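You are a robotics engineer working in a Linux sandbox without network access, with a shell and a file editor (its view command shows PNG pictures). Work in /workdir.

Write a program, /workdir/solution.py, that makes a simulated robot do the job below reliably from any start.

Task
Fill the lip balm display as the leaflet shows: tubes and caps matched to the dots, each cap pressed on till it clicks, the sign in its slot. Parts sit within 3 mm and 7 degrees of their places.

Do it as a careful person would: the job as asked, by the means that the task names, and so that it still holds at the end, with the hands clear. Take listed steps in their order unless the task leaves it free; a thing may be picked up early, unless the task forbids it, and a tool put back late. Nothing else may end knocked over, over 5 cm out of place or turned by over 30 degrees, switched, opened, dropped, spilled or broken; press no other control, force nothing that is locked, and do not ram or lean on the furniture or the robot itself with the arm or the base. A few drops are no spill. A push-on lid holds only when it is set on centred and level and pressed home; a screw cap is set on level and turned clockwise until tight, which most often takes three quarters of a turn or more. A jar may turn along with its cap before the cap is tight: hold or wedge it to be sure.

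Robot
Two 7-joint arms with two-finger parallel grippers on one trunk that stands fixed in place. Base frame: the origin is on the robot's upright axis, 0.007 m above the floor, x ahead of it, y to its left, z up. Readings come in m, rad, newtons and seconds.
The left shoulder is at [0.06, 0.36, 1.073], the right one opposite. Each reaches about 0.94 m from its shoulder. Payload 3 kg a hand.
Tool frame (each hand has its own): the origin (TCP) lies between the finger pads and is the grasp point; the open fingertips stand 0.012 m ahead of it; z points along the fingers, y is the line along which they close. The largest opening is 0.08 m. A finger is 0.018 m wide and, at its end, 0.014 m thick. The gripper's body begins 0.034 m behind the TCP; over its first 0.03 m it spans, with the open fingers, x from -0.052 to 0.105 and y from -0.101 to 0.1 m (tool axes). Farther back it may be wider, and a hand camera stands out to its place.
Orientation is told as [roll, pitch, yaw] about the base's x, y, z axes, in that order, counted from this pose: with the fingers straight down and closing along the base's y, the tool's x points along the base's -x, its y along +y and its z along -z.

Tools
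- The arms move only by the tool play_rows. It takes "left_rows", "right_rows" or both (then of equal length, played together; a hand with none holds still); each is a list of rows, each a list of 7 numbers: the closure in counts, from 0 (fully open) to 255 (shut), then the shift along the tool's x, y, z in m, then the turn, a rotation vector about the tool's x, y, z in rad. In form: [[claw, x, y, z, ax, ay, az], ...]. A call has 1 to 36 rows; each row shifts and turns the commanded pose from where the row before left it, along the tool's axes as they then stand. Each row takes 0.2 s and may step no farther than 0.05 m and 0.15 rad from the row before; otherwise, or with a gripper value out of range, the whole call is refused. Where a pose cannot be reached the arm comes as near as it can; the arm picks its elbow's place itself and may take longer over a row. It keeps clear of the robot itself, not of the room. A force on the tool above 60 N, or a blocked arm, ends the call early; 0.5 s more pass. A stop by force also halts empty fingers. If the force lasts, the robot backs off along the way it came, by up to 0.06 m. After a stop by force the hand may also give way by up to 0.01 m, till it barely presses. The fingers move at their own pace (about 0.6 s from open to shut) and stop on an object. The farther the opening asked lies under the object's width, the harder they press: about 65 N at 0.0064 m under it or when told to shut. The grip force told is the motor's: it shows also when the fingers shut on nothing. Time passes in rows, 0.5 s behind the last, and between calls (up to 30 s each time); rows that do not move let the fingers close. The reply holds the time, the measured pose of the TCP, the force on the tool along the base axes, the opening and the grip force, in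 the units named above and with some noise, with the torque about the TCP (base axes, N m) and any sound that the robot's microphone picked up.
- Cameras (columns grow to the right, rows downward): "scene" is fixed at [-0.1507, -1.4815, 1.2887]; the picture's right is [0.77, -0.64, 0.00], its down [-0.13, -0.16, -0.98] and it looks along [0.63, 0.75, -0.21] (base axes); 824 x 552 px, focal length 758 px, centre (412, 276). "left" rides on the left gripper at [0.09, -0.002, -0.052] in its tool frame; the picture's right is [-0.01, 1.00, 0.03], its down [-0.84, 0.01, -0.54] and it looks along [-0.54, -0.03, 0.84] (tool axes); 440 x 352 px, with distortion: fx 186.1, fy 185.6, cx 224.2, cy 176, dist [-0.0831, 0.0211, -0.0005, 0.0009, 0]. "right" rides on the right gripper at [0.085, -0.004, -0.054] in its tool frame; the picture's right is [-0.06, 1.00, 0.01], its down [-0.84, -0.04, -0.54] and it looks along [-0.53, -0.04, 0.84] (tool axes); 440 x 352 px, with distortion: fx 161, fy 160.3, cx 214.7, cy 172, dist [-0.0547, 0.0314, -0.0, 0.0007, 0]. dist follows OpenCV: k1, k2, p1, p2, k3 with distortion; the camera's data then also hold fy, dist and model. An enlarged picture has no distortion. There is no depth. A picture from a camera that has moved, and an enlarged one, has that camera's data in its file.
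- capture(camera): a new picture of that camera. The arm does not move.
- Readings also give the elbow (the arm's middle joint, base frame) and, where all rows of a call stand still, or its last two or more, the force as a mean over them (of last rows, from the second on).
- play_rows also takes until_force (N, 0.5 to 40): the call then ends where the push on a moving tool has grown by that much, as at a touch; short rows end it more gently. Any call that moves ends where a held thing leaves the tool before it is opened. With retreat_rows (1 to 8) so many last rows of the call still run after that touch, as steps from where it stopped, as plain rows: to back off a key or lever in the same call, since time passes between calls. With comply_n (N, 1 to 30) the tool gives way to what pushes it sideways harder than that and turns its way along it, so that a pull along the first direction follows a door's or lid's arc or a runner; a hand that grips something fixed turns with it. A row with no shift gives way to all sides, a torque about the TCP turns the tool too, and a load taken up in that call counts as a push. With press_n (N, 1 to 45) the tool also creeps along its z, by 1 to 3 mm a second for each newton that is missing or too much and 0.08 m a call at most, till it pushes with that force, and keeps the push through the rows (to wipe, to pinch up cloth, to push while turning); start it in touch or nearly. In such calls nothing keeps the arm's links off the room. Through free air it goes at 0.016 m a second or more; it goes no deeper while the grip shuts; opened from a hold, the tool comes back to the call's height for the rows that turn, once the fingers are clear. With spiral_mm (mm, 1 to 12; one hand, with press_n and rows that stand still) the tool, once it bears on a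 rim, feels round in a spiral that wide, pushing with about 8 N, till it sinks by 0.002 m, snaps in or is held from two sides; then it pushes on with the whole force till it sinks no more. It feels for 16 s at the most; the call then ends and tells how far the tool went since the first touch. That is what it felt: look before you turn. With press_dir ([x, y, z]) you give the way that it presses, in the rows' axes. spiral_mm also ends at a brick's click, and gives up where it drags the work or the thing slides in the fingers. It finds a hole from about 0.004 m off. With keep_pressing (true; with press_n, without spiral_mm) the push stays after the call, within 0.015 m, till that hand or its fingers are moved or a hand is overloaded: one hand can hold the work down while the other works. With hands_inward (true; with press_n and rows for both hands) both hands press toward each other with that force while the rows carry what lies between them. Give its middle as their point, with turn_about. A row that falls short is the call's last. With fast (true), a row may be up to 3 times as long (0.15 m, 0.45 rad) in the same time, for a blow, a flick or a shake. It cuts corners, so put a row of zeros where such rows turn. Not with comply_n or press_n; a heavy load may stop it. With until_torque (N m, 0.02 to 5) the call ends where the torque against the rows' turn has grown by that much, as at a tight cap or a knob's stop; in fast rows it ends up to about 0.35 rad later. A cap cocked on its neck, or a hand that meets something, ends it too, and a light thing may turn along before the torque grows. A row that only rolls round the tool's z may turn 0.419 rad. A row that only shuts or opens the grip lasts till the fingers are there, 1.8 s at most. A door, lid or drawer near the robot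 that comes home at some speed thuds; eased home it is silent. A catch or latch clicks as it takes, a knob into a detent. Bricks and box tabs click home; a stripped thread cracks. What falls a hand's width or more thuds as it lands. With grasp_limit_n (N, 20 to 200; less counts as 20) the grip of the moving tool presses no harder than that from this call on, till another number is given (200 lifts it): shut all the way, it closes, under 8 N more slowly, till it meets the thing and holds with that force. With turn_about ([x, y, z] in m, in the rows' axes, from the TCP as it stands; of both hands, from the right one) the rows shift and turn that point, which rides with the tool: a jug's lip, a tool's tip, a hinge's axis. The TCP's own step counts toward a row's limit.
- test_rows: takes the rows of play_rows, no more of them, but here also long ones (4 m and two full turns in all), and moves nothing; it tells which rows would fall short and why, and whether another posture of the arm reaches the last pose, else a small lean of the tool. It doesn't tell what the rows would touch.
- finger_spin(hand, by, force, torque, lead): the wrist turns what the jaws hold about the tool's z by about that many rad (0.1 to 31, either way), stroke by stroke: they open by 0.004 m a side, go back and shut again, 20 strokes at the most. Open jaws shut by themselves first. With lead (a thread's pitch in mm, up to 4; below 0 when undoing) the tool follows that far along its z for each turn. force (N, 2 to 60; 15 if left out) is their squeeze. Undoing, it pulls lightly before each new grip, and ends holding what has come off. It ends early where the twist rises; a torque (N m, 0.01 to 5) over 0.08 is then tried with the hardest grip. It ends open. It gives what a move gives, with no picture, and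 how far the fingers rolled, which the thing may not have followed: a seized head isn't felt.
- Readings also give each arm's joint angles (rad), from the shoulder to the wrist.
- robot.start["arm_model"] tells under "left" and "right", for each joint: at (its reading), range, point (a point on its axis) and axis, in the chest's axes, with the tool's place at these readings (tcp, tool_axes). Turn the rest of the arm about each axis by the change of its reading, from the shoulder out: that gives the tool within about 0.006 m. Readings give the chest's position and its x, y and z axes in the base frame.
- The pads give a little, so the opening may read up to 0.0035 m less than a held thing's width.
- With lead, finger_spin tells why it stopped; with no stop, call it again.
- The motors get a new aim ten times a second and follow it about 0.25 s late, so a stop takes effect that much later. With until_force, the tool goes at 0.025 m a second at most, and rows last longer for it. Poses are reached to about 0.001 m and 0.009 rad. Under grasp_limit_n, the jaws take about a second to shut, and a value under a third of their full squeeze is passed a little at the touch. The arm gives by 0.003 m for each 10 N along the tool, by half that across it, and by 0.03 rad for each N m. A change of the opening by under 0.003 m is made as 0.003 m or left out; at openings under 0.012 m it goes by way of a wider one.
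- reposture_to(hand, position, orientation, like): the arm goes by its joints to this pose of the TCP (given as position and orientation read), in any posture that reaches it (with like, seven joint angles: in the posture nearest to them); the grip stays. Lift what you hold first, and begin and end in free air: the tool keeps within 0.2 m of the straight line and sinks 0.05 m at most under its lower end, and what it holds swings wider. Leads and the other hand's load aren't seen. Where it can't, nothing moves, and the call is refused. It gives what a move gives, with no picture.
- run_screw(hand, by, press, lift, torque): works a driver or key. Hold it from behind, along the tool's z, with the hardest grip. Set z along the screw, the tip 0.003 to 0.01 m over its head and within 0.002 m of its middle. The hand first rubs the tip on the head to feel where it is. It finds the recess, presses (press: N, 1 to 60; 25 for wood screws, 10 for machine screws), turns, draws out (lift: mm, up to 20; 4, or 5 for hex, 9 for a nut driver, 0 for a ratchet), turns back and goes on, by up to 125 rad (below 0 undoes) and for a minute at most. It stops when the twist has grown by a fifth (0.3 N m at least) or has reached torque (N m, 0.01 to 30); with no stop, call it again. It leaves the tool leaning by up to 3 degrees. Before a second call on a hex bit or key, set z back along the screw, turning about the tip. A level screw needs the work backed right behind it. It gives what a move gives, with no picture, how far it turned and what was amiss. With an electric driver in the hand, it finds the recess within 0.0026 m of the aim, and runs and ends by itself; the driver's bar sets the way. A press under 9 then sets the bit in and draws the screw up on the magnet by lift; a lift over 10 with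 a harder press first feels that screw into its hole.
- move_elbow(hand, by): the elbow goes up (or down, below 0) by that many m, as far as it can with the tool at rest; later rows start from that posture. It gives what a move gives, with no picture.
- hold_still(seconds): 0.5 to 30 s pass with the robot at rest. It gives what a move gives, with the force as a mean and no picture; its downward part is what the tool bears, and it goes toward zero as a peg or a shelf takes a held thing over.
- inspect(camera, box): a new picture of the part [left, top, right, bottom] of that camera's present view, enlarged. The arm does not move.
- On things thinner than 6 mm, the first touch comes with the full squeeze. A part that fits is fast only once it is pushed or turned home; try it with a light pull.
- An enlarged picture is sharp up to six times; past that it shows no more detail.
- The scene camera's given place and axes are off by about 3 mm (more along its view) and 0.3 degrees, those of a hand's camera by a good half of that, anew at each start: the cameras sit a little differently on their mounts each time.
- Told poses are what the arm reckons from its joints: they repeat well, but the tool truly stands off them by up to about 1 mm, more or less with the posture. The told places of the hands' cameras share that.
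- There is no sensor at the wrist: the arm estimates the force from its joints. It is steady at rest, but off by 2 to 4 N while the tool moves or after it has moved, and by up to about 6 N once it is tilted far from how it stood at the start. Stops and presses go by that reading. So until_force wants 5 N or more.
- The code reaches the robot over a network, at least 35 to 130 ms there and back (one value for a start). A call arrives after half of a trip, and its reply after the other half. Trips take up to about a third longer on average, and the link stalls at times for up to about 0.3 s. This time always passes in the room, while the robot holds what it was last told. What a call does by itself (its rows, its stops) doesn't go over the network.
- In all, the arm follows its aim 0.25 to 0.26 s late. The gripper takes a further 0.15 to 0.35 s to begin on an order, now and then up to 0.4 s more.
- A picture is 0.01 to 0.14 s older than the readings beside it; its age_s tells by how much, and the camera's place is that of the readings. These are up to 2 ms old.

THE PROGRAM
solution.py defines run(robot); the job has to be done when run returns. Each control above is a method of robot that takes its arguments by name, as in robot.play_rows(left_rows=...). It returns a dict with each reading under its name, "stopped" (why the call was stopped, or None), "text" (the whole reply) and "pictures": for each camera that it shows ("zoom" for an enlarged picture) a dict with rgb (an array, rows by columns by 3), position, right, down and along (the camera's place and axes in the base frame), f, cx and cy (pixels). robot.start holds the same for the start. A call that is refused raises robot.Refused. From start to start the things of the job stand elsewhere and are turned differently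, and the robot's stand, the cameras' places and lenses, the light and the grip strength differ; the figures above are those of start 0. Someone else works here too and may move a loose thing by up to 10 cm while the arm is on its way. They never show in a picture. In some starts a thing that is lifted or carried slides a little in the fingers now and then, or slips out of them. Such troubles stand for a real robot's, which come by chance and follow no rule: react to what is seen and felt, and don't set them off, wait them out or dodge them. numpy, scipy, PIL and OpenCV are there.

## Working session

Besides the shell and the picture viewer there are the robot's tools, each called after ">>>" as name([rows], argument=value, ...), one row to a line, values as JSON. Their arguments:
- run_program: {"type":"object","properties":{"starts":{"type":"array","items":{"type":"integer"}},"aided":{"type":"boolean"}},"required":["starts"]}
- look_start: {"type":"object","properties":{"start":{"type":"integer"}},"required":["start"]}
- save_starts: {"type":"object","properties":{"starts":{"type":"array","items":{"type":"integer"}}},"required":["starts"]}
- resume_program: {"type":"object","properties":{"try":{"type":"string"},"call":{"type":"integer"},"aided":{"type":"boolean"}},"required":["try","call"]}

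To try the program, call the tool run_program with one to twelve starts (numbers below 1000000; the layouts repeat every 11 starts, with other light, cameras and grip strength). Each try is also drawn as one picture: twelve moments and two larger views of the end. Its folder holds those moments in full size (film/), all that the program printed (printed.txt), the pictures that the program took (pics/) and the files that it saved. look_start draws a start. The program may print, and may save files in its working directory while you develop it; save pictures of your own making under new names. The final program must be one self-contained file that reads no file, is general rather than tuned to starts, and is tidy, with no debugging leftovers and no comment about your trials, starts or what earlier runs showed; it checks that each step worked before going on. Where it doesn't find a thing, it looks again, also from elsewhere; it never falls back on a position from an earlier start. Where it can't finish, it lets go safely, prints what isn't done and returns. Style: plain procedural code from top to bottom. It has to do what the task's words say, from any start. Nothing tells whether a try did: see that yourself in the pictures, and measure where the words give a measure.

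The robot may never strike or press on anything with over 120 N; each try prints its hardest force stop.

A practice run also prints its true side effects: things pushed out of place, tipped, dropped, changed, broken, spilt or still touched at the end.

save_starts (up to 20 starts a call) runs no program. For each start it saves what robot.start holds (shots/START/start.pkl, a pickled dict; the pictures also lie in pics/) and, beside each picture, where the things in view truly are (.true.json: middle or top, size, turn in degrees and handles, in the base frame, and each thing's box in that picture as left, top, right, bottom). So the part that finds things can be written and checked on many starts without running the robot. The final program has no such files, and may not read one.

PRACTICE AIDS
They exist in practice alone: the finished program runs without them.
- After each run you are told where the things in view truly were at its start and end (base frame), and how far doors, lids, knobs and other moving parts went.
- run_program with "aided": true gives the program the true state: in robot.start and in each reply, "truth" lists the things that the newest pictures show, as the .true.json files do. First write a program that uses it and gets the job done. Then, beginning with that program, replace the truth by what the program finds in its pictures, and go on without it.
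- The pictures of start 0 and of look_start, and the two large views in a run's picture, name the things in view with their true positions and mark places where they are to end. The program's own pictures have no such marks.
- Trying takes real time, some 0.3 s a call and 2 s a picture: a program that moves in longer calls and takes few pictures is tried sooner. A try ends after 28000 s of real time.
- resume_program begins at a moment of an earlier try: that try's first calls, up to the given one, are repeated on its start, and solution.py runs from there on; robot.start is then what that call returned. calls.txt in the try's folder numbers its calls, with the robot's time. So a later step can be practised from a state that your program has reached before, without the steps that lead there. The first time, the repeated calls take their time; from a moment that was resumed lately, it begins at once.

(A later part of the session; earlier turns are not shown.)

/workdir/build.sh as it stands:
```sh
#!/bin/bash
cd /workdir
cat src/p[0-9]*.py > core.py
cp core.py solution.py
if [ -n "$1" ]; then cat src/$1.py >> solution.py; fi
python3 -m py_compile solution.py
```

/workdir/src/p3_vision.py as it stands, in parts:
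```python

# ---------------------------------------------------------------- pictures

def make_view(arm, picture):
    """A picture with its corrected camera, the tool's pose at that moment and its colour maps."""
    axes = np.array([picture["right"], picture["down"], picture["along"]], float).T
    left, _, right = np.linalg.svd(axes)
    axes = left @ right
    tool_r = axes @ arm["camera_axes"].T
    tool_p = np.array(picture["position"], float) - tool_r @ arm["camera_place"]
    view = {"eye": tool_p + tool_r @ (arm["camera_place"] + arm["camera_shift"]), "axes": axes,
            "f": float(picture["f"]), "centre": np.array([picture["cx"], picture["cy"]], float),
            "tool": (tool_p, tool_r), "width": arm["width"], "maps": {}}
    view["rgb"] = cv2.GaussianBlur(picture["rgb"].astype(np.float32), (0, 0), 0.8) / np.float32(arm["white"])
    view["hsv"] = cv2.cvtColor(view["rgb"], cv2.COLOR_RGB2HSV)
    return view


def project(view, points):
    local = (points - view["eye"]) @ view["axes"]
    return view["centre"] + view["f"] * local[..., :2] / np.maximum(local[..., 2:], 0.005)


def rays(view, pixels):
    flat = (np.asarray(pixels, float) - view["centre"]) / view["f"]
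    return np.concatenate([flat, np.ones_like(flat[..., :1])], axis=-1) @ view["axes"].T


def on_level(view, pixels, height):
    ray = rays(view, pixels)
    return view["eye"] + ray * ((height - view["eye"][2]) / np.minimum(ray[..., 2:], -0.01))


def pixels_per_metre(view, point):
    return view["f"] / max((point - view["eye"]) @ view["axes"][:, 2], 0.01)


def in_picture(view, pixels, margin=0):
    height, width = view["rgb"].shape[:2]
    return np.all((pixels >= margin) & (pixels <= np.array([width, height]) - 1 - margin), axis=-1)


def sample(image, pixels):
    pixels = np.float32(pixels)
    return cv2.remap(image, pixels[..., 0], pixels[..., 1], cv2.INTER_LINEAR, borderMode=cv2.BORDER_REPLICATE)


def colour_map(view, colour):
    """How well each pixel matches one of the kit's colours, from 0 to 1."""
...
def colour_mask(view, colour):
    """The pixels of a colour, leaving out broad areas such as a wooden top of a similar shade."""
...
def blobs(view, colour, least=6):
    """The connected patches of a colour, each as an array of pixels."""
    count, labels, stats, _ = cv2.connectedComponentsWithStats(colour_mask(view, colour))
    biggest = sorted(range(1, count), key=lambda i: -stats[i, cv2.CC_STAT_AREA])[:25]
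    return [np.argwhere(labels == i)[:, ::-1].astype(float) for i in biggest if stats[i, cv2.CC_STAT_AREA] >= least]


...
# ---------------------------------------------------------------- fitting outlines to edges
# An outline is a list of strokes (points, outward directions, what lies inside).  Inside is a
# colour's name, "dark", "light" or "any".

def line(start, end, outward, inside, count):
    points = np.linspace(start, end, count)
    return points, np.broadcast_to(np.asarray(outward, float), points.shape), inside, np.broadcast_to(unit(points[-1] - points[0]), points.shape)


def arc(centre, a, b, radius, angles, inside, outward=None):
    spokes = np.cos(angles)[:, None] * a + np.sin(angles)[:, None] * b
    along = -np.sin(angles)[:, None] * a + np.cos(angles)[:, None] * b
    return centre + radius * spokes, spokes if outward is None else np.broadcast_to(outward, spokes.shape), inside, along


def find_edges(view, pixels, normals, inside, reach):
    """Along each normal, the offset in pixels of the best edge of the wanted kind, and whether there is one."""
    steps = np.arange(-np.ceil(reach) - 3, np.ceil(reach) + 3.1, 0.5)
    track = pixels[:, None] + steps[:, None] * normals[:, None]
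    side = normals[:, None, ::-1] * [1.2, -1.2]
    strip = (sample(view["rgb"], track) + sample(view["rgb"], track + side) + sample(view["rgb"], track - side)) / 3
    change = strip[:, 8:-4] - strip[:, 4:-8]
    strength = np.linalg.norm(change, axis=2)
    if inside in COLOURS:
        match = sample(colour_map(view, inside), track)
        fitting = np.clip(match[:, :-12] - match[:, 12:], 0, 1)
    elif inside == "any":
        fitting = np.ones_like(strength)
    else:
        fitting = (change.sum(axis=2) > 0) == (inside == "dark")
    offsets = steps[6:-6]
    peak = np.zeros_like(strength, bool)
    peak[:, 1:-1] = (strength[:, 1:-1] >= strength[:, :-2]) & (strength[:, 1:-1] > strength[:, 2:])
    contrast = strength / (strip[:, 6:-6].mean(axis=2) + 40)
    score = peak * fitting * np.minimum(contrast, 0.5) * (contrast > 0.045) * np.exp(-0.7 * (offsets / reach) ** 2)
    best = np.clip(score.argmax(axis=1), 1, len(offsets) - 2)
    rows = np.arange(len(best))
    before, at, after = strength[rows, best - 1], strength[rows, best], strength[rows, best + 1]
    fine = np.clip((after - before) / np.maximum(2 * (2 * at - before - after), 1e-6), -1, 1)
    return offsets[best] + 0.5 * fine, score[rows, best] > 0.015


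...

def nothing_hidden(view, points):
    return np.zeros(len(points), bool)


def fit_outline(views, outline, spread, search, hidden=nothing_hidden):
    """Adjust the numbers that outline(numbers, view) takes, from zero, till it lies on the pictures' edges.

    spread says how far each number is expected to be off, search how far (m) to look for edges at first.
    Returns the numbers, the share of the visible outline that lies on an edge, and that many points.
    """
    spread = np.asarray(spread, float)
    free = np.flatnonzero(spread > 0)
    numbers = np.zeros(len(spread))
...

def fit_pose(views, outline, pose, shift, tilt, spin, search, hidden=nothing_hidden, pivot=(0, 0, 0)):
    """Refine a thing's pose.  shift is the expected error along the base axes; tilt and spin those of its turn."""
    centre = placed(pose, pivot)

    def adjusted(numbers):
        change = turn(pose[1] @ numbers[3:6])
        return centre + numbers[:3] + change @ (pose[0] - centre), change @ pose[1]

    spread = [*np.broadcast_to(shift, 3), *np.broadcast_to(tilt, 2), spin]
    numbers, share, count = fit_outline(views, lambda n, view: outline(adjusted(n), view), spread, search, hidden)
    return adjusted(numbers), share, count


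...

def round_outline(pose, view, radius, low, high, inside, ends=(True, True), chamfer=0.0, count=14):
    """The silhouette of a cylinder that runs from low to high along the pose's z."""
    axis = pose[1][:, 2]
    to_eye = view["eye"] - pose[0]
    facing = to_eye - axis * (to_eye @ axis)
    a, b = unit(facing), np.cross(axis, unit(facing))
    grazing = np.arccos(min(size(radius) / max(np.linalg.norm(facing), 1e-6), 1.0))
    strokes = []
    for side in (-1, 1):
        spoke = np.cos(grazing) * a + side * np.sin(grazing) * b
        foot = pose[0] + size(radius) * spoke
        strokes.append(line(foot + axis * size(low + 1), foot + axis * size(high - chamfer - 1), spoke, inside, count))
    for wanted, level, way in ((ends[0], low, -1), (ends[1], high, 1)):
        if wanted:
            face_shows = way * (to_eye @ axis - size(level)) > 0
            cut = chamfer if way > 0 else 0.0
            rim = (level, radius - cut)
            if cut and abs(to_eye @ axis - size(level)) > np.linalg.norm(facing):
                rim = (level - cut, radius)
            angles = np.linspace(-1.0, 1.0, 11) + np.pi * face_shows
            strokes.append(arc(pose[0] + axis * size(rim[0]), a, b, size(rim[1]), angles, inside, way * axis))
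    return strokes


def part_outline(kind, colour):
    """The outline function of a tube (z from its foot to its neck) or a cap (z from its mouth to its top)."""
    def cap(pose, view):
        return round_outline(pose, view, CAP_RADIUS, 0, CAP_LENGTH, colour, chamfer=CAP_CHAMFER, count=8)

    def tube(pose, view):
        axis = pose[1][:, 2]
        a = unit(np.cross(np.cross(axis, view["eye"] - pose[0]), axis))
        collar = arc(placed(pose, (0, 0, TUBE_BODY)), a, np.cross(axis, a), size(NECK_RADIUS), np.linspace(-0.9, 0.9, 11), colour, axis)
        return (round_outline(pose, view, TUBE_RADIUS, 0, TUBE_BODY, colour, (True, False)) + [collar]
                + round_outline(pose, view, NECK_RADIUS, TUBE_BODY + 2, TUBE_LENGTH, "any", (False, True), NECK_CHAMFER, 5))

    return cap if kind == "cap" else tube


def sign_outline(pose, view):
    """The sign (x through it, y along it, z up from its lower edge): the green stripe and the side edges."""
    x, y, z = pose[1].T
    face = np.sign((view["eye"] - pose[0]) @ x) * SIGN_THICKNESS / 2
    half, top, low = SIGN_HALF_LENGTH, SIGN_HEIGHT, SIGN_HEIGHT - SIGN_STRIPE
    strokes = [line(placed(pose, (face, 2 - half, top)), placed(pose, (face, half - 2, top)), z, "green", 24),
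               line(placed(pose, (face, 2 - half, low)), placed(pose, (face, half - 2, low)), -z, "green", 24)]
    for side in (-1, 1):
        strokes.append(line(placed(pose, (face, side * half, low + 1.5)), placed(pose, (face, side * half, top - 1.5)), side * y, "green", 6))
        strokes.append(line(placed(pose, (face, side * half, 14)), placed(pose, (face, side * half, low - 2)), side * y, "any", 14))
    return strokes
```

View /workdir/v/a.png

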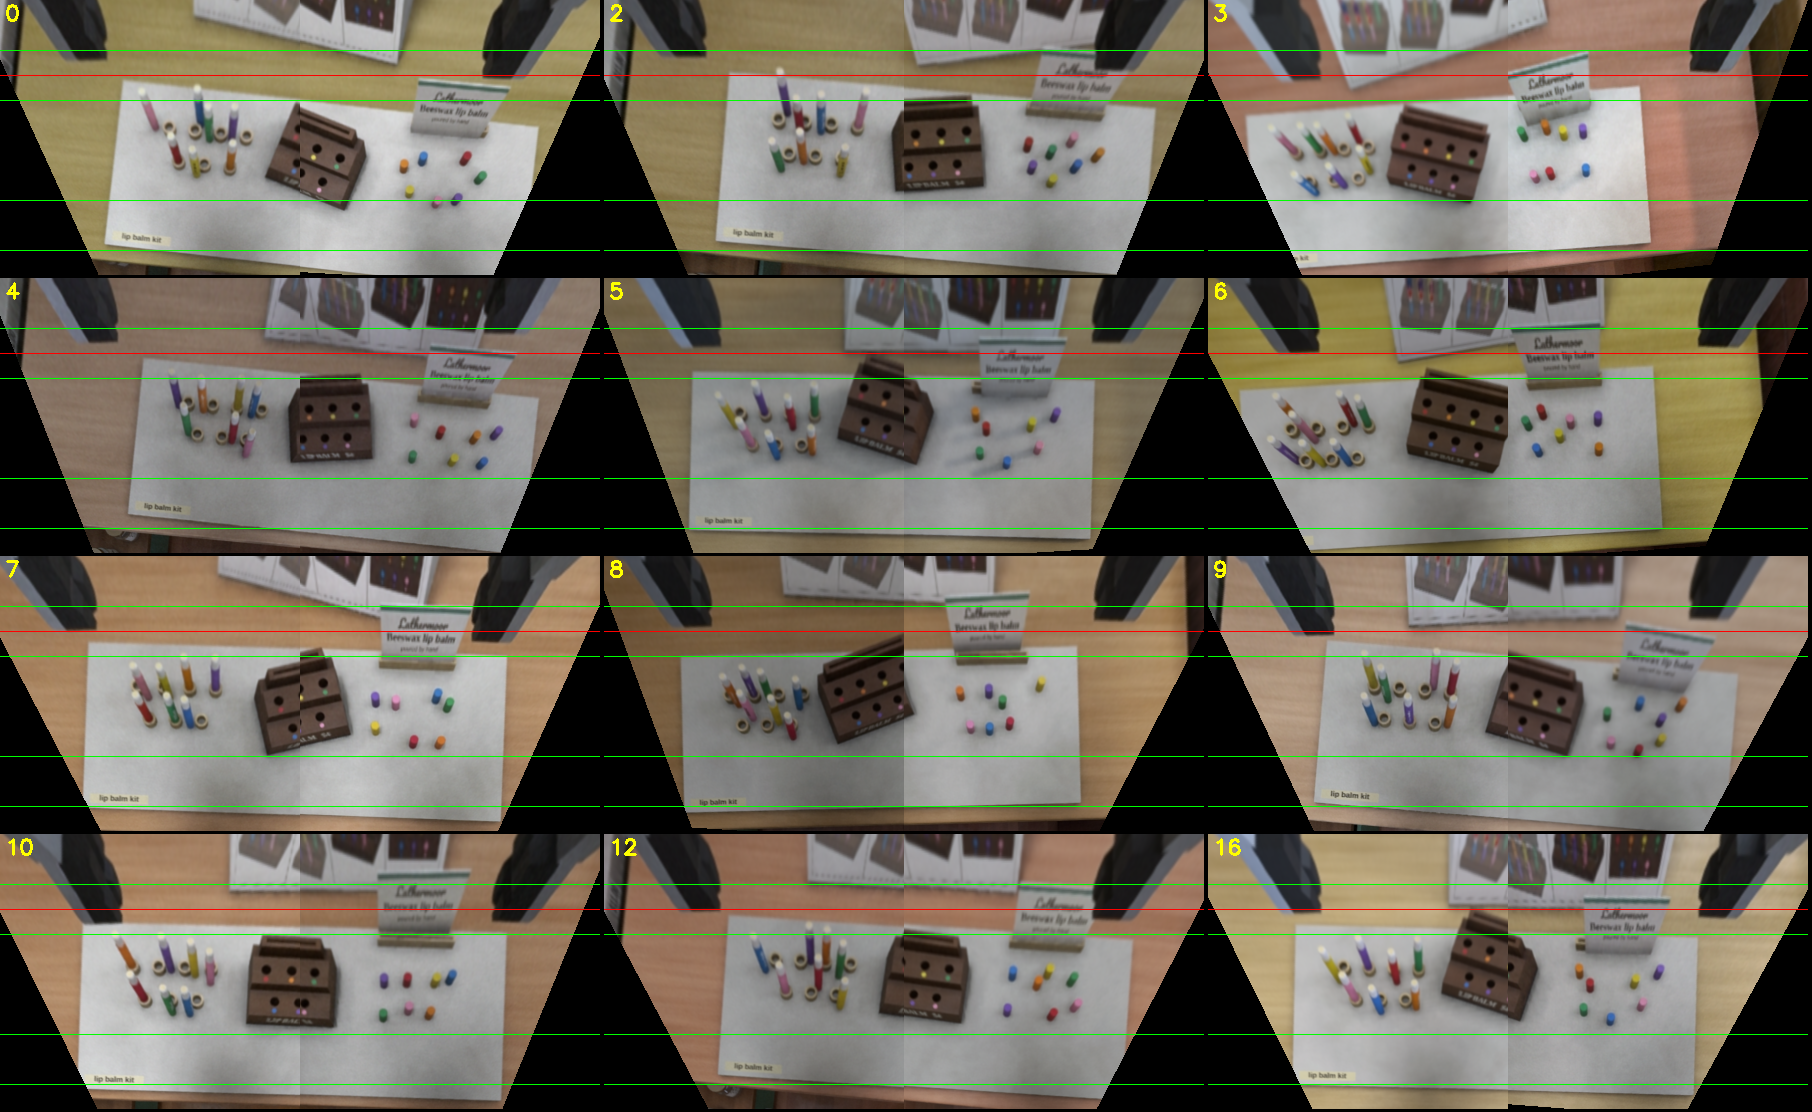

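```bash
cd /workdir
cat > src/p1_head.py <<'EOF'
"""Fill the lip balm display: back row tubes, their caps, front row tubes, their caps, then the sign.

Everything is found with the two hand cameras.  Known shapes are fitted to the edges in enlarged
pictures, grasps are chosen for reach and clearance, and each step is looked at or felt afterwards.
A step that goes wrong raises RuntimeError; the robot then lets go safely, looks again and repeats it.

A pose is a pair (position, axes).  A thing is named by a pair (kind, colour).
"""
from itertools import combinations, product

import cv2
import numpy as np
from scipy.spatial.transform import Rotation

MM = 0.001
DEG = np.pi / 180
UP = np.array([0.0, 0.0, 1.0])
FINGERS_DOWN = np.diag([-1.0, 1.0, -1.0])

# Colours as (hue in degrees, half width of the hue band, saturation from, saturation to).
COLOURS = {
    "red": (354, 17, 0.48, 1.1), "orange": (28, 12, 0.56, 1.1), "yellow": (53, 12, 0.52, 1.1),
    "green": (142, 32, 0.27, 1.1), "blue": (213, 17, 0.36, 1.1), "purple": (260, 22, 0.27, 1.1),
    "pink": (326, 24, 0.20, 0.48),
}
BACK_ROW = ("red", "orange", "yellow", "green")
FRONT_ROW = ("blue", "purple", "pink")
SIGN, STAND = ("sign", "green"), ("stand", "wooden")
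LEAFLET_STEPS = [[(kind, colour) for colour in row] for row in (BACK_ROW, FRONT_ROW) for kind in ("tube", "cap")]
LEAFLET_STEPS.append([SIGN])

# The kit's nominal shapes in mm.  All of them are multiplied by one scale, which is measured.
# Stand frame: x toward its back, y to the left, z up from the mat.
HOLES = {"red": (10, 66, 47), "orange": (10, 22, 47), "yellow": (10, -22, 47), "green": (10, -66, 47),
         "blue": (-34, 44, 32), "purple": (-34, 0, 32), "pink": (-34, -44, 32)}
HOLE_RADIUS, HOLE_DEPTH, DOT_RADIUS, DOT_AHEAD = 8.45, 16.0, 4.0, 16.3
STAND_BLOCKS = (((-60, -90, 0), (60, 90, 32)), ((-14, -90, 0), (32.6, 90, 47)), ((38.2, -79, 0), (57.8, 79, 59)))
SLOT_X, SLOT_TOP, SLOT_DEPTH, SLOT_HALF_WIDTH, SLOT_HALF_LENGTH = 48.0, 59.0, 20.0, 2.8, 71.0
TUBE_RADIUS, TUBE_BODY, TUBE_LENGTH, NECK_RADIUS, NECK_CHAMFER = 8.0, 50.0, 64.0, 6.7, 1.4
CAP_RADIUS, CAP_LENGTH, CAP_CHAMFER = 8.3, 19.5, 1.0
SIGN_HALF_LENGTH, SIGN_HEIGHT, SIGN_STRIPE, SIGN_THICKNESS = 70.0, 88.0, 6.0, 2.0
RADIUS = {"tube": TUBE_RADIUS, "cap": CAP_RADIUS, "sign": SIGN_THICKNESS / 2}
LENGTH = {"tube": TUBE_LENGTH, "cap": CAP_LENGTH, "sign": SIGN_HEIGHT}
COLOURED_LENGTH = {"tube": TUBE_BODY, "cap": CAP_LENGTH}

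# The hand in the tool frame, in mm.  A finger's y counts from its pad's face.
PAD_HALF_WIDTH, PAD_BACK, PAD_FRONT, PAD_THICKNESS, PAD_MIDDLE = 8.7, -5.27, 10.27, 10.15, 3.4
FINGER_BOXES = (((-9, 0, -6), (9, 14.5, 12.2)), ((-10, 4, -15), (10, 21, -6)), ((-11, 8, -34), (11, 26.5, -15)))
BODY_BOXES = (((-15, -101, -46), (15, 101, -34)), ((-22, -103, -110), (22, 103, -46)),
              ((-50, -90, -230), (50, 90, -110)), ((-52, -16, -80), (-27, 16, -36)), ((20, -6, -88), (72, 6, -58)))

arms = {}
world = {}


# ---------------------------------------------------------------- geometry

def unit(vectors):
    return vectors / np.maximum(np.linalg.norm(vectors, axis=-1, keepdims=True), 1e-12)


def turn(rotation_vector):
    return Rotation.from_rotvec(rotation_vector).as_matrix()


def yawed(angle):
    cos, sin = np.cos(angle), np.sin(angle)
    return np.array([[cos, -sin, 0.0], [sin, cos, 0.0], [0.0, 0.0, 1.0]])


def yaw_of(axes):
    return np.arctan2(axes[1, 0], axes[0, 0])


def wrap(angle):
    return (angle + np.pi) % (2 * np.pi) - np.pi


def angle_between(a, b):
    return np.arctan2(np.linalg.norm(np.cross(a, b)), a @ b)


def rotation_between(a, b):
    """The shortest turn that takes direction a to direction b."""
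    return turn(unit(np.cross(a, b)) * angle_between(a, b))


def tool_axes(yaw, tilt=0.0):
    """Fingers down and closing level, then tilted about the closing line; above zero lowers the camera."""
    return yawed(yaw) @ turn([0.0, -tilt, 0.0]) @ FINGERS_DOWN


def size(nominal_mm):
    return np.asarray(nominal_mm, float) * MM * world["scale"]


def placed(pose, nominal_mm):
    """A point of a thing, given in the thing's own nominal millimetres, in the base frame."""
    return pose[0] + size(nominal_mm) @ pose[1].T


def shifted(pose, by):
    return pose[0] + by, pose[1]


def turned_about(pose, point, rotation_vector):
    change = turn(rotation_vector)
    return point + change @ (pose[0] - point), change @ pose[1]


def in_frame(frame, pose):
    return frame[1].T @ (pose[0] - frame[0]), frame[1].T @ pose[1]


def from_frame(frame, pose):
    return frame[0] + frame[1] @ pose[0], frame[1] @ pose[1]


def tool_holding(pose, in_hand):
    """Where the tool is when the thing that it holds is at this pose."""
    axes = pose[1] @ in_hand[1].T
    return pose[0] - axes @ in_hand[0], axes


def corners(low, high):
    return np.array(list(product(*zip(low, high))), float)


def named(thing):
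    return thing[0] if thing in (SIGN, STAND) else f"{thing[1]} {thing[0]}"
EOF
cat > src/p2_motion.py <<'EOF'


# ---------------------------------------------------------------- moving the arms
# An arm's "aim" is its commanded pose, "at" its measured one.  "held" names the thing in its fingers,
# and "in_hand" is that thing's pose in the tool frame.

def note(reply):
    for name, arm in arms.items():
        axes = Rotation.from_euler("xyz", reply[name + "_orientation"]).as_matrix() @ FINGERS_DOWN
        arm["at"] = np.array(reply[name + "_position"], float), axes
        arm["width"], arm["force"] = reply[name + "_width"], np.array(reply[name + "_ft_force"], float)
    world["clicks"] += "click" in reply["text"]


def start_arms(robot):
    start = robot.start
    for name, side in (("left", 1), ("right", -1)):
        shoulder = np.add(start["chest position"], start["arm_model"][name]["point"][0])
        arms[name] = {"name": name, "side": side, "shoulder": shoulder, "claw": 0, "held": None,
                      "white": np.ones(3), "camera_shift": np.zeros(3)}
    note(start)
    for name, arm in arms.items():
        picture = start["pictures"][name]
        arm["aim"] = arm["at"]
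        arm["camera_place"], arm["camera_axes"] = in_frame(arm["at"], camera_pose(picture))
        arm["lens"] = np.array([[picture["f"], 0, picture["cx"]],
                                [0, picture.get("fy", picture["f"]), picture["cy"]], [0, 0, 1]], float)
        arm["distortion"] = np.array(picture.get("dist", [0] * 5), float)
        arm["picture_size"] = np.array(picture["rgb"].shape[1::-1])


def other_arm(arm):
    return arms["left" if arm["name"] == "right" else "right"]


def play(robot, arm, poses, step=0.046, still=0, **options):
    """Move through the poses in rows no longer than step.  Returns why the arm stopped early, or None."""
    rows, here = [], arm["aim"]
    for pose in poses:
        shift, turning = pose[0] - here[0], Rotation.from_matrix(here[1].T @ pose[1]).as_rotvec()
        count = int(max(np.linalg.norm(shift) / step, np.linalg.norm(turning) / 0.14)) + 1
        for i in range(count):
            axes = here[1] @ turn(turning * i / count)
            rows.append([arm["claw"], *(shift @ axes / count).tolist(), *(turning / count).tolist()])
        here = pose
    rows += [[arm["claw"], 0, 0, 0, 0, 0, 0]] * still
    arm["aim"] = here
    for first in range(0, len(rows), 36):
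        reply = robot.play_rows(**{arm["name"] + "_rows": rows[first:first + 36]}, **options)
        note(reply)
        if reply["stopped"]:
            break
    if reply["stopped"] or np.linalg.norm(arm["force"]) < 7:
        if np.linalg.norm(arm["at"][0] - here[0]) > 0.6 * MM:
            arm["aim"] = arm["at"][0], here[1]
        if Rotation.from_matrix(here[1].T @ arm["at"][1]).magnitude() > 0.025:
            arm["aim"] = arm["at"]
    if arm["held"] and arm["width"] < size(RADIUS[arm["held"][0]]):
        lost, arm["held"] = arm["held"], None
        raise RuntimeError(f"the {named(lost)} is no longer between the fingers")
    return reply["stopped"]


def move(robot, arm, poses, step=0.046):
    """A move through free air, which ends at rest on the last pose."""
    for _ in range(3):
        stopped = play(robot, arm, poses, step, still=2)
        if stopped:
            raise RuntimeError(f"the {arm['name']} arm was stopped: {stopped}")
        miss = np.linalg.norm(arm["at"][0] - poses[-1][0])
        if miss < 1.5 * MM:
            return
        poses = poses[-1:]
    if miss > 5 * MM:
        raise RuntimeError(f"the {arm['name']} arm fell {miss / MM:.0f} mm short")


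def lower_till_touch(robot, arm, distance, force):
    """Go straight down by at most this distance.  Returns whether something was touched."""
    return bool(play(robot, arm, [shifted(arm["aim"], -distance * UP)], 0.004, until_force=force))


def rise(robot, arm, distance):
    move(robot, arm, [shifted(arm["aim"], distance * UP)], 0.02)


def wrist_turn(arm, pose):
    """The tool's turn about its own axis as the middle of the wrist's range and the angle from there."""
    outward = pose[0] - arm["shoulder"]
    middle = np.arctan2(outward[1], outward[0]) - arm["side"] * 45 * DEG
    level = rotation_between(pose[1][:, 2], -UP) @ pose[1] @ FINGERS_DOWN
    return middle, wrap(yaw_of(level) - middle)


def carrying_height(arm):
    """The tool's height at which the hand and its load pass over everything on the mat."""
    hanging = np.linalg.norm(arm["in_hand"][0]) if arm["held"] else 0.0
    tallest = 0.135 if SIGN in world["done"] or arm["held"] == SIGN else 0.105
    return world["mat"] + tallest + 0.015 + max(hanging, 0.045)


def raised_to(pose, height):
    return shifted(pose, max(height - pose[0][2], 0) * UP)


def travel(robot, arm, pose):
    """Go up to the carrying height and across to above the pose, turning the wrist the way that it can."""
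    start, end = raised_to(arm["aim"], carrying_height(arm)), raised_to(pose, carrying_height(arm))
    first, last = sum(wrist_turn(arm, start)), sum(wrist_turn(arm, end))
    turning = abs(last - first) + angle_between(start[1][:, 2], end[1][:, 2])
    count = int(max(np.linalg.norm(end[0] - start[0]) / 0.045, turning / 0.135)) + 1
    path = [start, start]
    for share in np.arange(1, count) / count:
        pointing = unit(start[1][:, 2] + share * (end[1][:, 2] - start[1][:, 2]))
        axes = rotation_between(-UP, pointing) @ tool_axes(first + share * (last - first))
        path.append((start[0] + share * (end[0] - start[0]), axes))
    move(robot, arm, path + [end])


def park(robot, arm):
    place = np.array([0.50, arm["side"] * 0.40, 1.04])
    if np.linalg.norm(arm["at"][0] - place) > 0.01:
        travel(robot, arm, (place, tool_axes(0)))


def claw_for(width):
    return int(np.clip(round(255 * (1 - width / 0.08)), 0, 255))


def set_fingers(robot, arm, width, **options):
    """Open or shut the fingers where the hand stands and wait till they are there."""
    arm["claw"] = claw_for(width)
    for _ in range(4):
        before = arm["width"]
        play(robot, arm, [], still=3, **options)
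        if abs(arm["width"] - width) < 1.5 * MM or abs(arm["width"] - before) < 0.3 * MM:
            break
EOF
python3 - <<'EOF'
p=open('/workdir/src/p3_vision.py').read()
a=p.index("# ---------------------------------------------------------------- pictures"); b=p.index("def project(view, points):")
p="\n\n"+'''# ---------------------------------------------------------------- pictures

def camera_pose(picture):
    left, _, right = np.linalg.svd(np.array([picture["right"], picture["down"], picture["along"]], float).T)
    return np.array(picture["position"], float), left @ right


def make_view(arm, picture):
    """A picture with its corrected camera, the tool's pose at that moment and its colour maps."""
    camera = camera_pose(picture)
    tool = tool_holding(camera, (arm["camera_place"], arm["camera_axes"]))
    rgb = cv2.GaussianBlur(picture["rgb"].astype(np.float32), (0, 0), 0.8) / np.float32(arm["white"])
    return {"eye": camera[0] + tool[1] @ arm["camera_shift"], "axes": camera[1], "f": float(picture["f"]),
            "centre": np.array([picture["cx"], picture["cy"]], float), "arm": arm["name"], "tool": tool,
            "width": arm["width"], "rgb": rgb, "hsv": cv2.cvtColor(rgb, cv2.COLOR_RGB2HSV), "maps": {}}


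def look(robot, arm, points, margin=0.01):
    """An enlarged picture from the hand's camera that frames these points with a margin (m) around them."""
    eye, axes = from_frame(arm["at"], (arm["camera_place"], arm["camera_axes"]))
    local = (np.reshape(points, (-1, 3)) - eye) @ axes
    depth = np.maximum(local[:, 2:], 0.02)
    flat = np.clip(np.concatenate([local[:, :2] - margin, local[:, :2] + margin]) / np.tile(depth, (2, 1)), -1.4, 1.4)
    pixels = cv2.projectPoints(np.c_[flat, np.ones(len(flat))], np.zeros(3), np.zeros(3),
                               arm["lens"], arm["distortion"])[0][:, 0]
    full = arm["picture_size"]
    low, high = np.clip(pixels.min(axis=0), 0, full), np.clip(pixels.max(axis=0), 0, full)
    half = full / 2 * np.clip(np.max((high - low) / full), 0.17, 0.99)
    middle = np.clip((low + high) / 2, half, full - half)
    reply = robot.inspect(camera=arm["name"], box=np.r_[middle - half, middle + half].astype(int).tolist())
    return make_view(arm, reply["pictures"]["zoom"])


'''+p[b:]
p=p.replace('''# An outline is a list of strokes (points, outward directions, what lies inside).  Inside is a
# colour's name, "dark", "light" or "any".''','''# An outline is a list of strokes (points, outward directions, what lies inside, directions along it).
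# What lies inside is a colour's name, "dark" or "any".''')
p=p.replace('''    return points, np.broadcast_to(np.asarray(outward, float), points.shape), inside, np.broadcast_to(unit(points[-1] - points[0]), points.shape)''',
'''    return points, np.tile(outward, (count, 1)), inside, np.tile(unit(points[-1] - points[0]), (count, 1))''')
p=p.replace('''        fitting = (change.sum(axis=2) > 0) == (inside == "dark")''','''        fitting = change.sum(axis=2) > 0''')
a=p.index("def nothing_hidden"); b=p.index("def fit_outline")
p=p[:a]+p[b:]
p=p.replace("def fit_outline(views, outline, spread, search, hidden=nothing_hidden):","def fit_outline(views, outline, spread, search, hidden):")
a=p.index("def fit_pose"); b=p.index("def round_outline")
p=p[:a]+'''def fit_pose(views, thing, pose, shift, turning, search, pivot=(0, 0, 0)):
    """Refine a thing's pose.  shift is the expected error along the base axes, turning that about its own."""
    centre, hidden = placed(pose, pivot), hidden_test(thing)

    def adjusted(numbers):
        return shifted(turned_about(pose, centre, pose[1] @ numbers[3:]), numbers[:3])

    spread = [*np.broadcast_to(shift, 3), *np.broadcast_to(turning, 3)]
    numbers, share, count = fit_outline(views, lambda n, view: outline_of(thing, adjusted(n), view),
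                                        spread, search, hidden)
    return adjusted(numbers), share if count >= 15 else 0.0


# ---------------------------------------------------------------- the shapes' outlines

def pad_outline(tool, width):
    """The pads' edges as the hand's own camera sees them."""
    strokes, x = [], PAD_HALF_WIDTH
    for side in (-1, 1):
        inner, short, outer = side * (width / 2 / MM + np.array([1.5, PAD_THICKNESS - 1, PAD_THICKNESS]))
        strokes += [line([x, outer, PAD_BACK + 1], [x, outer, PAD_FRONT - 3], [0, side, 0], "dark", 10),
                    line([-x, inner, PAD_BACK], [-x, short, PAD_BACK], [-1, 0, -1], "dark", 8),
                    line([x, inner, PAD_FRONT], [x, short, PAD_FRONT], [0, 0, 1], "dark", 8)]
    return [(tool[0] + points @ tool[1].T * MM, outward @ tool[1].T, inside, along @ tool[1].T)
            for points, outward, inside, along in strokes]


def stand_outline(pose):
    """The dots, the empty holes, the slot and the upper edges of the blocks."""
    x, y, _ = pose[1].T
    circle = np.linspace(0, 2 * np.pi, 16, endpoint=False)
    strokes = []
    for colour, hole in HOLES.items():
        strokes.append(arc(placed(pose, hole) - size(DOT_AHEAD) * x, x, y, size(DOT_RADIUS), circle, colour))
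        if ("tube", colour) not in world["done"]:
            strokes.append(arc(placed(pose, hole), x, y, size(HOLE_RADIUS), circle, "dark"))
    for (front, right, _), (back, left, top) in STAND_BLOCKS:
        ends = placed(pose, [(front, right + 5, top), (front, left - 5, top)])
        strokes.append(line(*ends, -x, "any", 12))
        for side in (left, right):
            ends = placed(pose, [(front + 3, side, top), (min(back - 3, front + 42), side, top)])
            strokes.append(line(*ends, y, "any", 5))
    for side in (-1, 1):
        edge, end = SLOT_X + side * SLOT_HALF_WIDTH, side * SLOT_HALF_LENGTH
        strokes.append(line(*placed(pose, [(edge, -68, SLOT_TOP), (edge, 68, SLOT_TOP)]), side * x, "dark", 12))
        ends = placed(pose, [(SLOT_X - 1.5, end, SLOT_TOP), (SLOT_X + 1.5, end, SLOT_TOP)])
        strokes.append(line(*ends, side * y, "dark", 3))
    return strokes


'''+p[b:]
a=p.index("def part_outline"); b=p.index("def sign_outline")
p=p[:a]+'''def tube_outline(pose, view, colour):
    axis = pose[1][:, 2]
    facing = unit(np.cross(np.cross(axis, view["eye"] - pose[0]), axis))
    collar = arc(placed(pose, (0, 0, TUBE_BODY)), facing, np.cross(axis, facing), size(NECK_RADIUS),
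                 np.linspace(-0.9, 0.9, 11), colour, axis)
    body = round_outline(pose, view, TUBE_RADIUS, 0, TUBE_BODY, colour, (True, False))
    neck = round_outline(pose, view, NECK_RADIUS, TUBE_BODY + 2, TUBE_LENGTH, "any", (False, True), NECK_CHAMFER, 5)
    return body + [collar] + neck


'''+p[b:]
a=p.index("def sign_outline")
p=p[:a]+'''def sign_outline(pose, view):
    """The green stripe along the sign's top, and its other edges."""
    x, y, z = pose[1].T
    face = np.sign((view["eye"] - pose[0]) @ x) * SIGN_THICKNESS / 2
    half, top, low = SIGN_HALF_LENGTH, SIGN_HEIGHT, SIGN_HEIGHT - SIGN_STRIPE
    strokes = [line(*placed(pose, [(face, 2 - half, level), (face, half - 2, level)]), outward, inside, count)
               for level, outward, inside, count in ((top, z, "green", 24), (low, -z, "green", 24), (0, -z, "any", 12))]
    for side in (-1, 1):
        for start, end, inside, count in ((low + 1.5, top - 1.5, "green", 6), (12, low - 2, "any", 14)):
            ends = placed(pose, [(face, side * half, start), (face, side * half, end)])
            strokes.append(line(*ends, side * y, inside, count))
    return strokes


def outline_of(thing, pose, view):
    """A tube's z runs from its foot, a cap's from its mouth, the sign's from its lower edge (x goes through it)."""
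    kind, colour = thing
    if kind == "tube":
        return tube_outline(pose, view, colour)
    if kind == "cap":
        return round_outline(pose, view, CAP_RADIUS, 0, CAP_LENGTH, colour, chamfer=CAP_CHAMFER, count=8)
    return sign_outline(pose, view) if kind == "sign" else stand_outline(pose)
'''
open('/workdir/src/p3_vision.py','w').write(p)
EOF
cat > src/p4_scene.py <<'EOF'


# ---------------------------------------------------------------- what stands where
# world["loose"] holds the poses of the things that lie about, world["done"] names those in their places.

def seat_of(thing):
    """A thing's pose in the finished display."""
    if thing == SIGN:
        point = (SLOT_X, 0, SLOT_TOP - SLOT_DEPTH)
    else:
        point = np.add(HOLES[thing[1]], (0, 0, TUBE_BODY * (thing[0] == "cap") - HOLE_DEPTH))
    return placed(world["stand"], point), world["stand"][1]


def known_poses():
    poses = {**world["loose"], **{thing: seat_of(thing) for thing in world["done"]}}
    for arm in arms.values():
        if arm["held"]:
            poses[arm["held"]] = from_frame(arm["at"], arm["in_hand"])
    return poses


def bounds_of(thing):
    """The corners of a thing's bounding box in its own nominal millimetres."""
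    if thing == STAND:
        return corners(STAND_BLOCKS[0][0], (*STAND_BLOCKS[0][1][:2], SLOT_TOP))
    radius = RADIUS[thing[0]]
    half = SIGN_HALF_LENGTH if thing == SIGN else radius
    return corners((-radius, -half, 0), (radius, half, LENGTH[thing[0]]))


def solids(*left_out):
    """The known things as beads (x, y, z, radius) for the round ones and boxes (pose, low, high) for the rest."""
    beads, boxes = [np.zeros((0, 4))], []
    if world["stand"] and STAND not in left_out:
        boxes += [(world["stand"], size(low), size(high)) for low, high in STAND_BLOCKS]
    for thing, pose in known_poses().items():
        if thing == SIGN and thing not in left_out:
            boxes.append((pose, *size(bounds_of(SIGN)[[0, -1]])))
        elif thing not in left_out:
            levels = np.linspace(5.5, LENGTH[thing[0]] - 5.5, int(LENGTH[thing[0]] / 6))
            centres = placed(pose, levels[:, None] * UP)
            beads.append(np.c_[centres, np.full(len(levels), size(RADIUS[thing[0]]))])
    return np.concatenate(beads), boxes


def finger_boxes(width):
    boxes = np.array(FINGER_BOXES, float) * MM + [0, width / 2, 0]
    return np.concatenate([boxes, np.sort(boxes * [1, -1, 1], axis=1)])


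def hidden_test(*left_out):
    """A function that tells which points a view cannot see for the hands and the other known things."""
    beads, boxes = solids(*left_out)

    def hidden(view, points):
        eye, sight = view["eye"], points - view["eye"]
        distance = np.linalg.norm(sight, axis=1, keepdims=True)
        along = np.clip(sight / distance @ (beads[:, :3] - eye).T, 0, distance - MM)
        off = eye + along[..., None] * (sight / distance)[:, None] - beads[:, :3]
        blocked = np.any(np.linalg.norm(off, axis=2) < beads[:, 3] + 0.5 * MM, axis=1)
        hands = [(view["tool"], *box) for box in finger_boxes(view["width"] + 2 * MM)]
        far_arm = other_arm(arms[view["arm"]])
        hands += [(far_arm["at"], *box) for box in [*finger_boxes(far_arm["width"]), *np.multiply(BODY_BOXES, MM)]]
        for (origin, axes), low, high in boxes + hands:
            start, way = (eye - origin) @ axes, sight @ axes + 1e-9
            a, b = (low - start) / way, (high - start) / way
            enters, leaves = np.minimum(a, b).max(axis=1), np.maximum(a, b).min(axis=1)
            blocked |= (enters < leaves) & (leaves > 0) & (enters < 0.995)
        return blocked

    return hidden


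def support_height(points):
    """The height of the mat or the stand under each point."""
    local = (points - world["stand"][0]) @ world["stand"][1]
    height = np.zeros(len(points))
    for low, high in size(STAND_BLOCKS):
        height[np.all((local[:, :2] > low[:2]) & (local[:, :2] < high[:2]), axis=1)] = high[2]
    return world["mat"] + height


# ---------------------------------------------------------------- finding things

def guess_stand(view):
    """Find the pattern of the seven dots.  Returns the stand's pose and its apparent scale, or None."""
    spots = {colour: size(np.subtract(hole, (DOT_AHEAD, 0, 0))) for colour, hole in HOLES.items()}
    wanted = {colour: complex(*spot[:2]) for colour, spot in spots.items()}
    seen = {}
    for colour, spot in spots.items():
        seen[colour] = []
        for blob in blobs(view, colour, 4):
            point = on_level(view, blob.mean(axis=0), world["mat"] + spot[2])
            if 0.1 < len(blob) / (np.pi * (size(DOT_RADIUS) * pixels_per_metre(view, point)) ** 2) < 2.5:
                seen[colour].append(complex(*point[:2]))
    best, best_score = None, 3.0
    for one, two in combinations(HOLES, 2):
        for a, b in product(seen[one], seen[two]):
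            factor = (b - a) / (wanted[two] - wanted[one])
            origin = a - factor * wanted[one]
            if 0.8 < abs(factor) < 1.25:
                misses = [min([abs(point - origin - factor * wanted[colour]) for point in seen[colour]], default=1)
                          for colour in HOLES]
                score = np.sum(np.exp(-(np.array(misses) / 0.005) ** 2))
                if score > best_score:
                    pose = np.array([origin.real, origin.imag, world["mat"]]), yawed(np.angle(factor))
                    best, best_score = (pose, abs(factor)), score
    return best


def measure_kit(views):
    """Measure the mat's height and the kit's scale from the stand as both cameras see it."""
    guesses = [(view, guess_stand(view)) for view in views]
    guesses = [(view, *guess) for view, guess in guesses if guess]
    if len({view["arm"] for view, _, _ in guesses}) < 2:
        return False
    sights = [unit(placed(pose, (0, 0, 40)) - view["eye"]) for view, pose, _ in guesses]
    across = [np.eye(3) - np.outer(sight, sight) for sight in sights]
    middle = np.linalg.solve(sum(across), sum(each @ view["eye"] for each, (view, _, _) in zip(across, guesses)))
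    view, pose, factor = guesses[0]
    scale = world["scale"] * factor * (view["eye"][2] - middle[2]) / (view["eye"] - placed(pose, (0, 0, 40)))[2]
    pose = middle - 40 * MM * scale * UP, pose[1]

    def outline(numbers, seen_by):
        offset = numbers[5:] * arms[seen_by["arm"]]["side"]
        axes = yawed(numbers[3]) @ pose[1] * (1 + numbers[4]) * scale / world["scale"]
        return stand_outline((pose[0] + numbers[:3] + offset, axes))

    spread = [0.005] * 3 + [0.05, 0.03] + [0.5 * MM] * 3
    numbers, share, _ = fit_outline(views, outline, spread, 0.004, hidden_test(STAND))
    if share < 0.6:
        return False
    world["stand"] = pose[0] + numbers[:3], yawed(numbers[3]) @ pose[1]
    world["mat"], world["scale"] = world["stand"][0][2], scale * (1 + numbers[4])
    return True


def follow_stand(views):
    """Measure the stand's pose anew, wherever it now is.  Returns how far it has gone, or None if it isn't seen."""
    before = world["stand"]
    for view in [None] + views:
        guess = guess_stand(view) if view else ((np.r_[before[0][:2], world["mat"]], before[1]), 1.0)
        if guess:
            world["stand"] = guess[0]
            pose, share = fit_pose(views, STAND, guess[0], (0.004, 0.004, MM), (0, 0, 0.04), 0.004)
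            if share > 0.6:
                world["stand"] = pose
                return np.abs(placed(pose, bounds_of(STAND)) - placed(before, bounds_of(STAND))).max()
    world["stand"] = before
    return None


def colour_scores(views, thing, feet, axes, hidden):
    """For each guess at a round part: how well its colour fills just that silhouette, and how much is in sight."""
    radius, length = size(RADIUS[thing[0]]), size(COLOURED_LENGTH[thing[0]])
    inner = [(u, v, 0) for u in (-0.65, 0, 0.65) for v in (-0.8, -0.4, 0, 0.4, 0.8)]
    outer = [(u, v, 0) for u in (-1.45, 1.45) for v in (-0.6, 0, 0.6)]
    outer += [(u, v, v) for u in (-0.5, 0, 0.5) for v in (-1, 1)]
    u, v, beyond = np.array(inner + outer).T
    inside, outside, in_sight = np.zeros((3, len(feet)))
    for view in views:
        centres = feet + axes * length / 2
        sight = unit(centres - view["eye"])
        sideways = unit(np.cross(axes, sight))
        end_on = np.abs(np.sum(axes * sight, axis=1, keepdims=True))
        extent = length / 2 * np.sqrt(1 - end_on ** 2) + radius * end_on * np.sqrt(np.maximum(1 - u ** 2, 0))
        points = (centres[:, None] + (radius * u)[:, None] * sideways[:, None]
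                  + (v * extent + 0.45 * radius * beyond)[..., None] * np.cross(sight, sideways)[:, None])
        pixels = project(view, points)
        match = sample(np.float32(colour_mask(view, thing[1])), pixels)
        nearer = (points - 2 * radius * sight[:, None]).reshape(-1, 3)
        shown = in_picture(view, pixels) & ~hidden(view, nearer).reshape(match.shape)
        weight = shown[:, :len(inner)].mean(axis=1)
        inside += (match * shown)[:, :len(inner)].mean(axis=1)
        outside += (match * shown)[:, len(inner):].mean(axis=1) * weight
        in_sight += weight
    return (inside - outside) / (in_sight + 0.15), in_sight


def part_guesses(views, thing):
    """Where a part could stand or lie, going by the patches of its colour: rows of (foot, axis)."""
    radius, length = size(RADIUS[thing[0]]), size(COLOURED_LENGTH[thing[0]])
    level_axes = np.array([yawed(angle)[:, 0] for angle in np.arange(0, 360, 15) * DEG])
    guesses = [np.zeros((0, 6))]
    for view in views:
        for blob in blobs(view, thing[1]):
            middle = on_level(view, blob.mean(axis=0), world["mat"] + length / 2)
            if not 0.3 < len(blob) / (radius * pixels_per_metre(view, middle)) ** 2 < 40:
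                continue
            for level in world["mat"] + size([0] + [high[2] for _, high in STAND_BLOCKS[:2]]):
                middles = np.array([on_level(view, blob.mean(axis=0), level + share * length)
                                    for share in np.linspace(0.1, 0.9, 9)])
                feet = np.c_[middles[:, :2], np.full(len(middles), level)]
                guesses.append(np.c_[feet, np.tile(UP, (len(feet), 1))][np.abs(support_height(feet) - level) < MM])
                middle = on_level(view, blob.mean(axis=0), level + radius)
                if abs(support_height(middle[None])[0] - level) < MM:
                    guesses.append(np.c_[middle - level_axes * length / 2, level_axes])
    guesses = np.concatenate(guesses)
    return guesses[guesses[:, 0] < world["stand"][0][0] + 0.17]


def is_upright(pose):
    return pose[1][2, 2] > 0.9


def fit_resting(views, thing, pose, search):
    """Refine the pose of a thing that rests on something level."""
    if thing == SIGN:
        return fit_pose(views, SIGN, pose, (search, search, MM), (0.004, 0.1, 0.08), search, (0, 0, SIGN_HEIGHT))
    turning = 0.0 if is_upright(pose) else (0.15, 0.15, 0)
    return fit_pose(views, thing, pose, (search, search, MM), turning, search, (0, 0, LENGTH[thing[0]] / 2))


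def find_part(views, thing):
    guesses = part_guesses(views, thing)
    if not len(guesses):
        return None
    scores, _ = colour_scores(views, thing, guesses[:, :3], guesses[:, 3:], hidden_test(thing))
    scores += 0.12 * guesses[:, 5]
    found, tried = [], []
    for i in np.argsort(-scores):
        if scores[i] < max(0.4, scores.max() - 0.15) or len(tried) == 4:
            break
        if all(np.linalg.norm(guesses[i, :3] - each) > 0.008 for each in tried):
            tried.append(guesses[i, :3])
            pose, share = fit_resting(views, thing, (guesses[i, :3], rotation_between(UP, guesses[i, 3:])), 0.004)
            found.append((share + scores[i], share, pose))
    _, share, pose = max(found, key=lambda each: each[0], default=(0, 0, None))
    return pose if share > 0.4 else None


def find_sign(views):
    """Find the standing sign by the long green stripe at its top."""
    found = []
    for view in views:
        for blob in blobs(view, "green", 15):
            points = on_level(view, blob, world["mat"] + size(SIGN_HEIGHT - SIGN_STRIPE / 2))
            along = np.linalg.svd(points - points.mean(axis=0), full_matrices=False)[2][0]
            along *= np.sign(along[1])
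            spread = (points - points.mean(axis=0)) @ along
            if not 0.9 < np.ptp(spread) / size(SIGN_HALF_LENGTH) < 2.4:
                continue
            for offset in (spread.min() + size(SIGN_HALF_LENGTH), spread.max() - size(SIGN_HALF_LENGTH)):
                foot = np.r_[(points.mean(axis=0) + offset * along)[:2], world["mat"]]
                found.append(fit_resting(views, SIGN, (foot, yawed(np.arctan2(-along[0], along[1]))), 0.005))
    pose, share = max(found, key=lambda each: each[1], default=(None, 0))
    return pose if share > 0.5 else None


def presence(views, thing, pose):
    """How clearly a thing's colour shows where it should be, or None if that place is out of sight."""
    if thing != SIGN:
        score, in_sight = colour_scores(views, thing, pose[0][None], pose[1][None, :, 2], hidden_test(thing))
        return score[0] if in_sight[0] > 0.6 else None
    stripe = placed(pose, np.linspace((0, -66, 85), (0, 66, 85), 20))
    matches = []
    for view in views:
        pixels = project(view, stripe)
        nearby = cv2.dilate(colour_map(view, "green"), np.ones((7, 7), np.uint8))
        matches.extend(sample(nearby, pixels[None])[0][in_picture(view, pixels) & ~hidden_test(SIGN)(view, stripe)])
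    return np.mean(matches) if len(matches) > 12 else None


def review(views, near):
    """Check that the loose things in sight are still there, and refine those near a point."""
    for thing, pose in list(world["loose"].items()):
        score = presence(views, thing, pose)
        if score is not None and score < 0.1:
            raise RuntimeError(f"the {named(thing)} is no longer where it was")
        if score is not None and np.linalg.norm(pose[0] - near) < 0.15:
            refined, share = fit_resting(views, thing, pose, 0.003)
            if share > 0.6:
                world["loose"][thing] = refined


def calibrate_camera(robot, arm):
    """Correct the camera's given place by where it sees the hand's own pads."""
    for x, y in ((0.55, 0.17), (0.58, 0.22), (0.52, 0.20)):
        travel(robot, arm, (np.array([x, arm["side"] * y, 0.95]), tool_axes(0, -30 * DEG)))
        view = look(robot, arm, np.concatenate([stroke[0] for stroke in pad_outline(arm["at"], arm["width"])]))
        numbers, share, _ = fit_outline(
            [view], lambda n, _: pad_outline(shifted(view["tool"], view["axes"] @ n), view["width"]),
            (MM, MM, 3 * MM), 0.006, lambda _, points: np.zeros(len(points), bool))
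        if share > 0.85:
            arm["camera_shift"] = -arm["camera_axes"] @ numbers
            return


def overview(robot, arm, x, y, z):
    """A wide picture of the work top from one arm."""
    arm["claw"] = 0
    travel(robot, arm, (np.array([x, arm["side"] * y, z]), tool_axes(0)))
    middle = np.array([x + 0.13, arm["side"] * y * 0.7, world["mat"]])
    return look(robot, arm, middle + corners((-0.13, -0.27, 0), (0.2, 0.27, 0.05)))


def survey(robot):
    """Find the stand and every thing that is not yet in its place, looking from more places if need be."""
    wanted = [SIGN] + [(kind, colour) for kind in ("tube", "cap") for colour in HOLES]
    wanted = [thing for thing in wanted if thing not in world["done"]]
    world["loose"], views = {}, []
    for number, place in enumerate(((0.62, 0.17, 1.02), (0.73, 0.15, 1.0), (0.68, 0.36, 1.02), (0.52, 0.2, 1.05))):
        for arm in arms.values():
            views.append(overview(robot, arm, *place))
        if world["stand"] is None and not (number and measure_kit(views)):
            continue
        if follow_stand(views[-2:]) is None and follow_stand(views) is None:
            continue
        for thing in wanted + wanted:
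            pose = find_sign(views) if thing == SIGN else find_part(views, thing)
            world["loose"].pop(thing, None)
            if pose:
                world["loose"][thing] = pose
        if len(world["loose"]) == len(wanted):
            return
EOF
./build.sh
```

```text
(no output)
```

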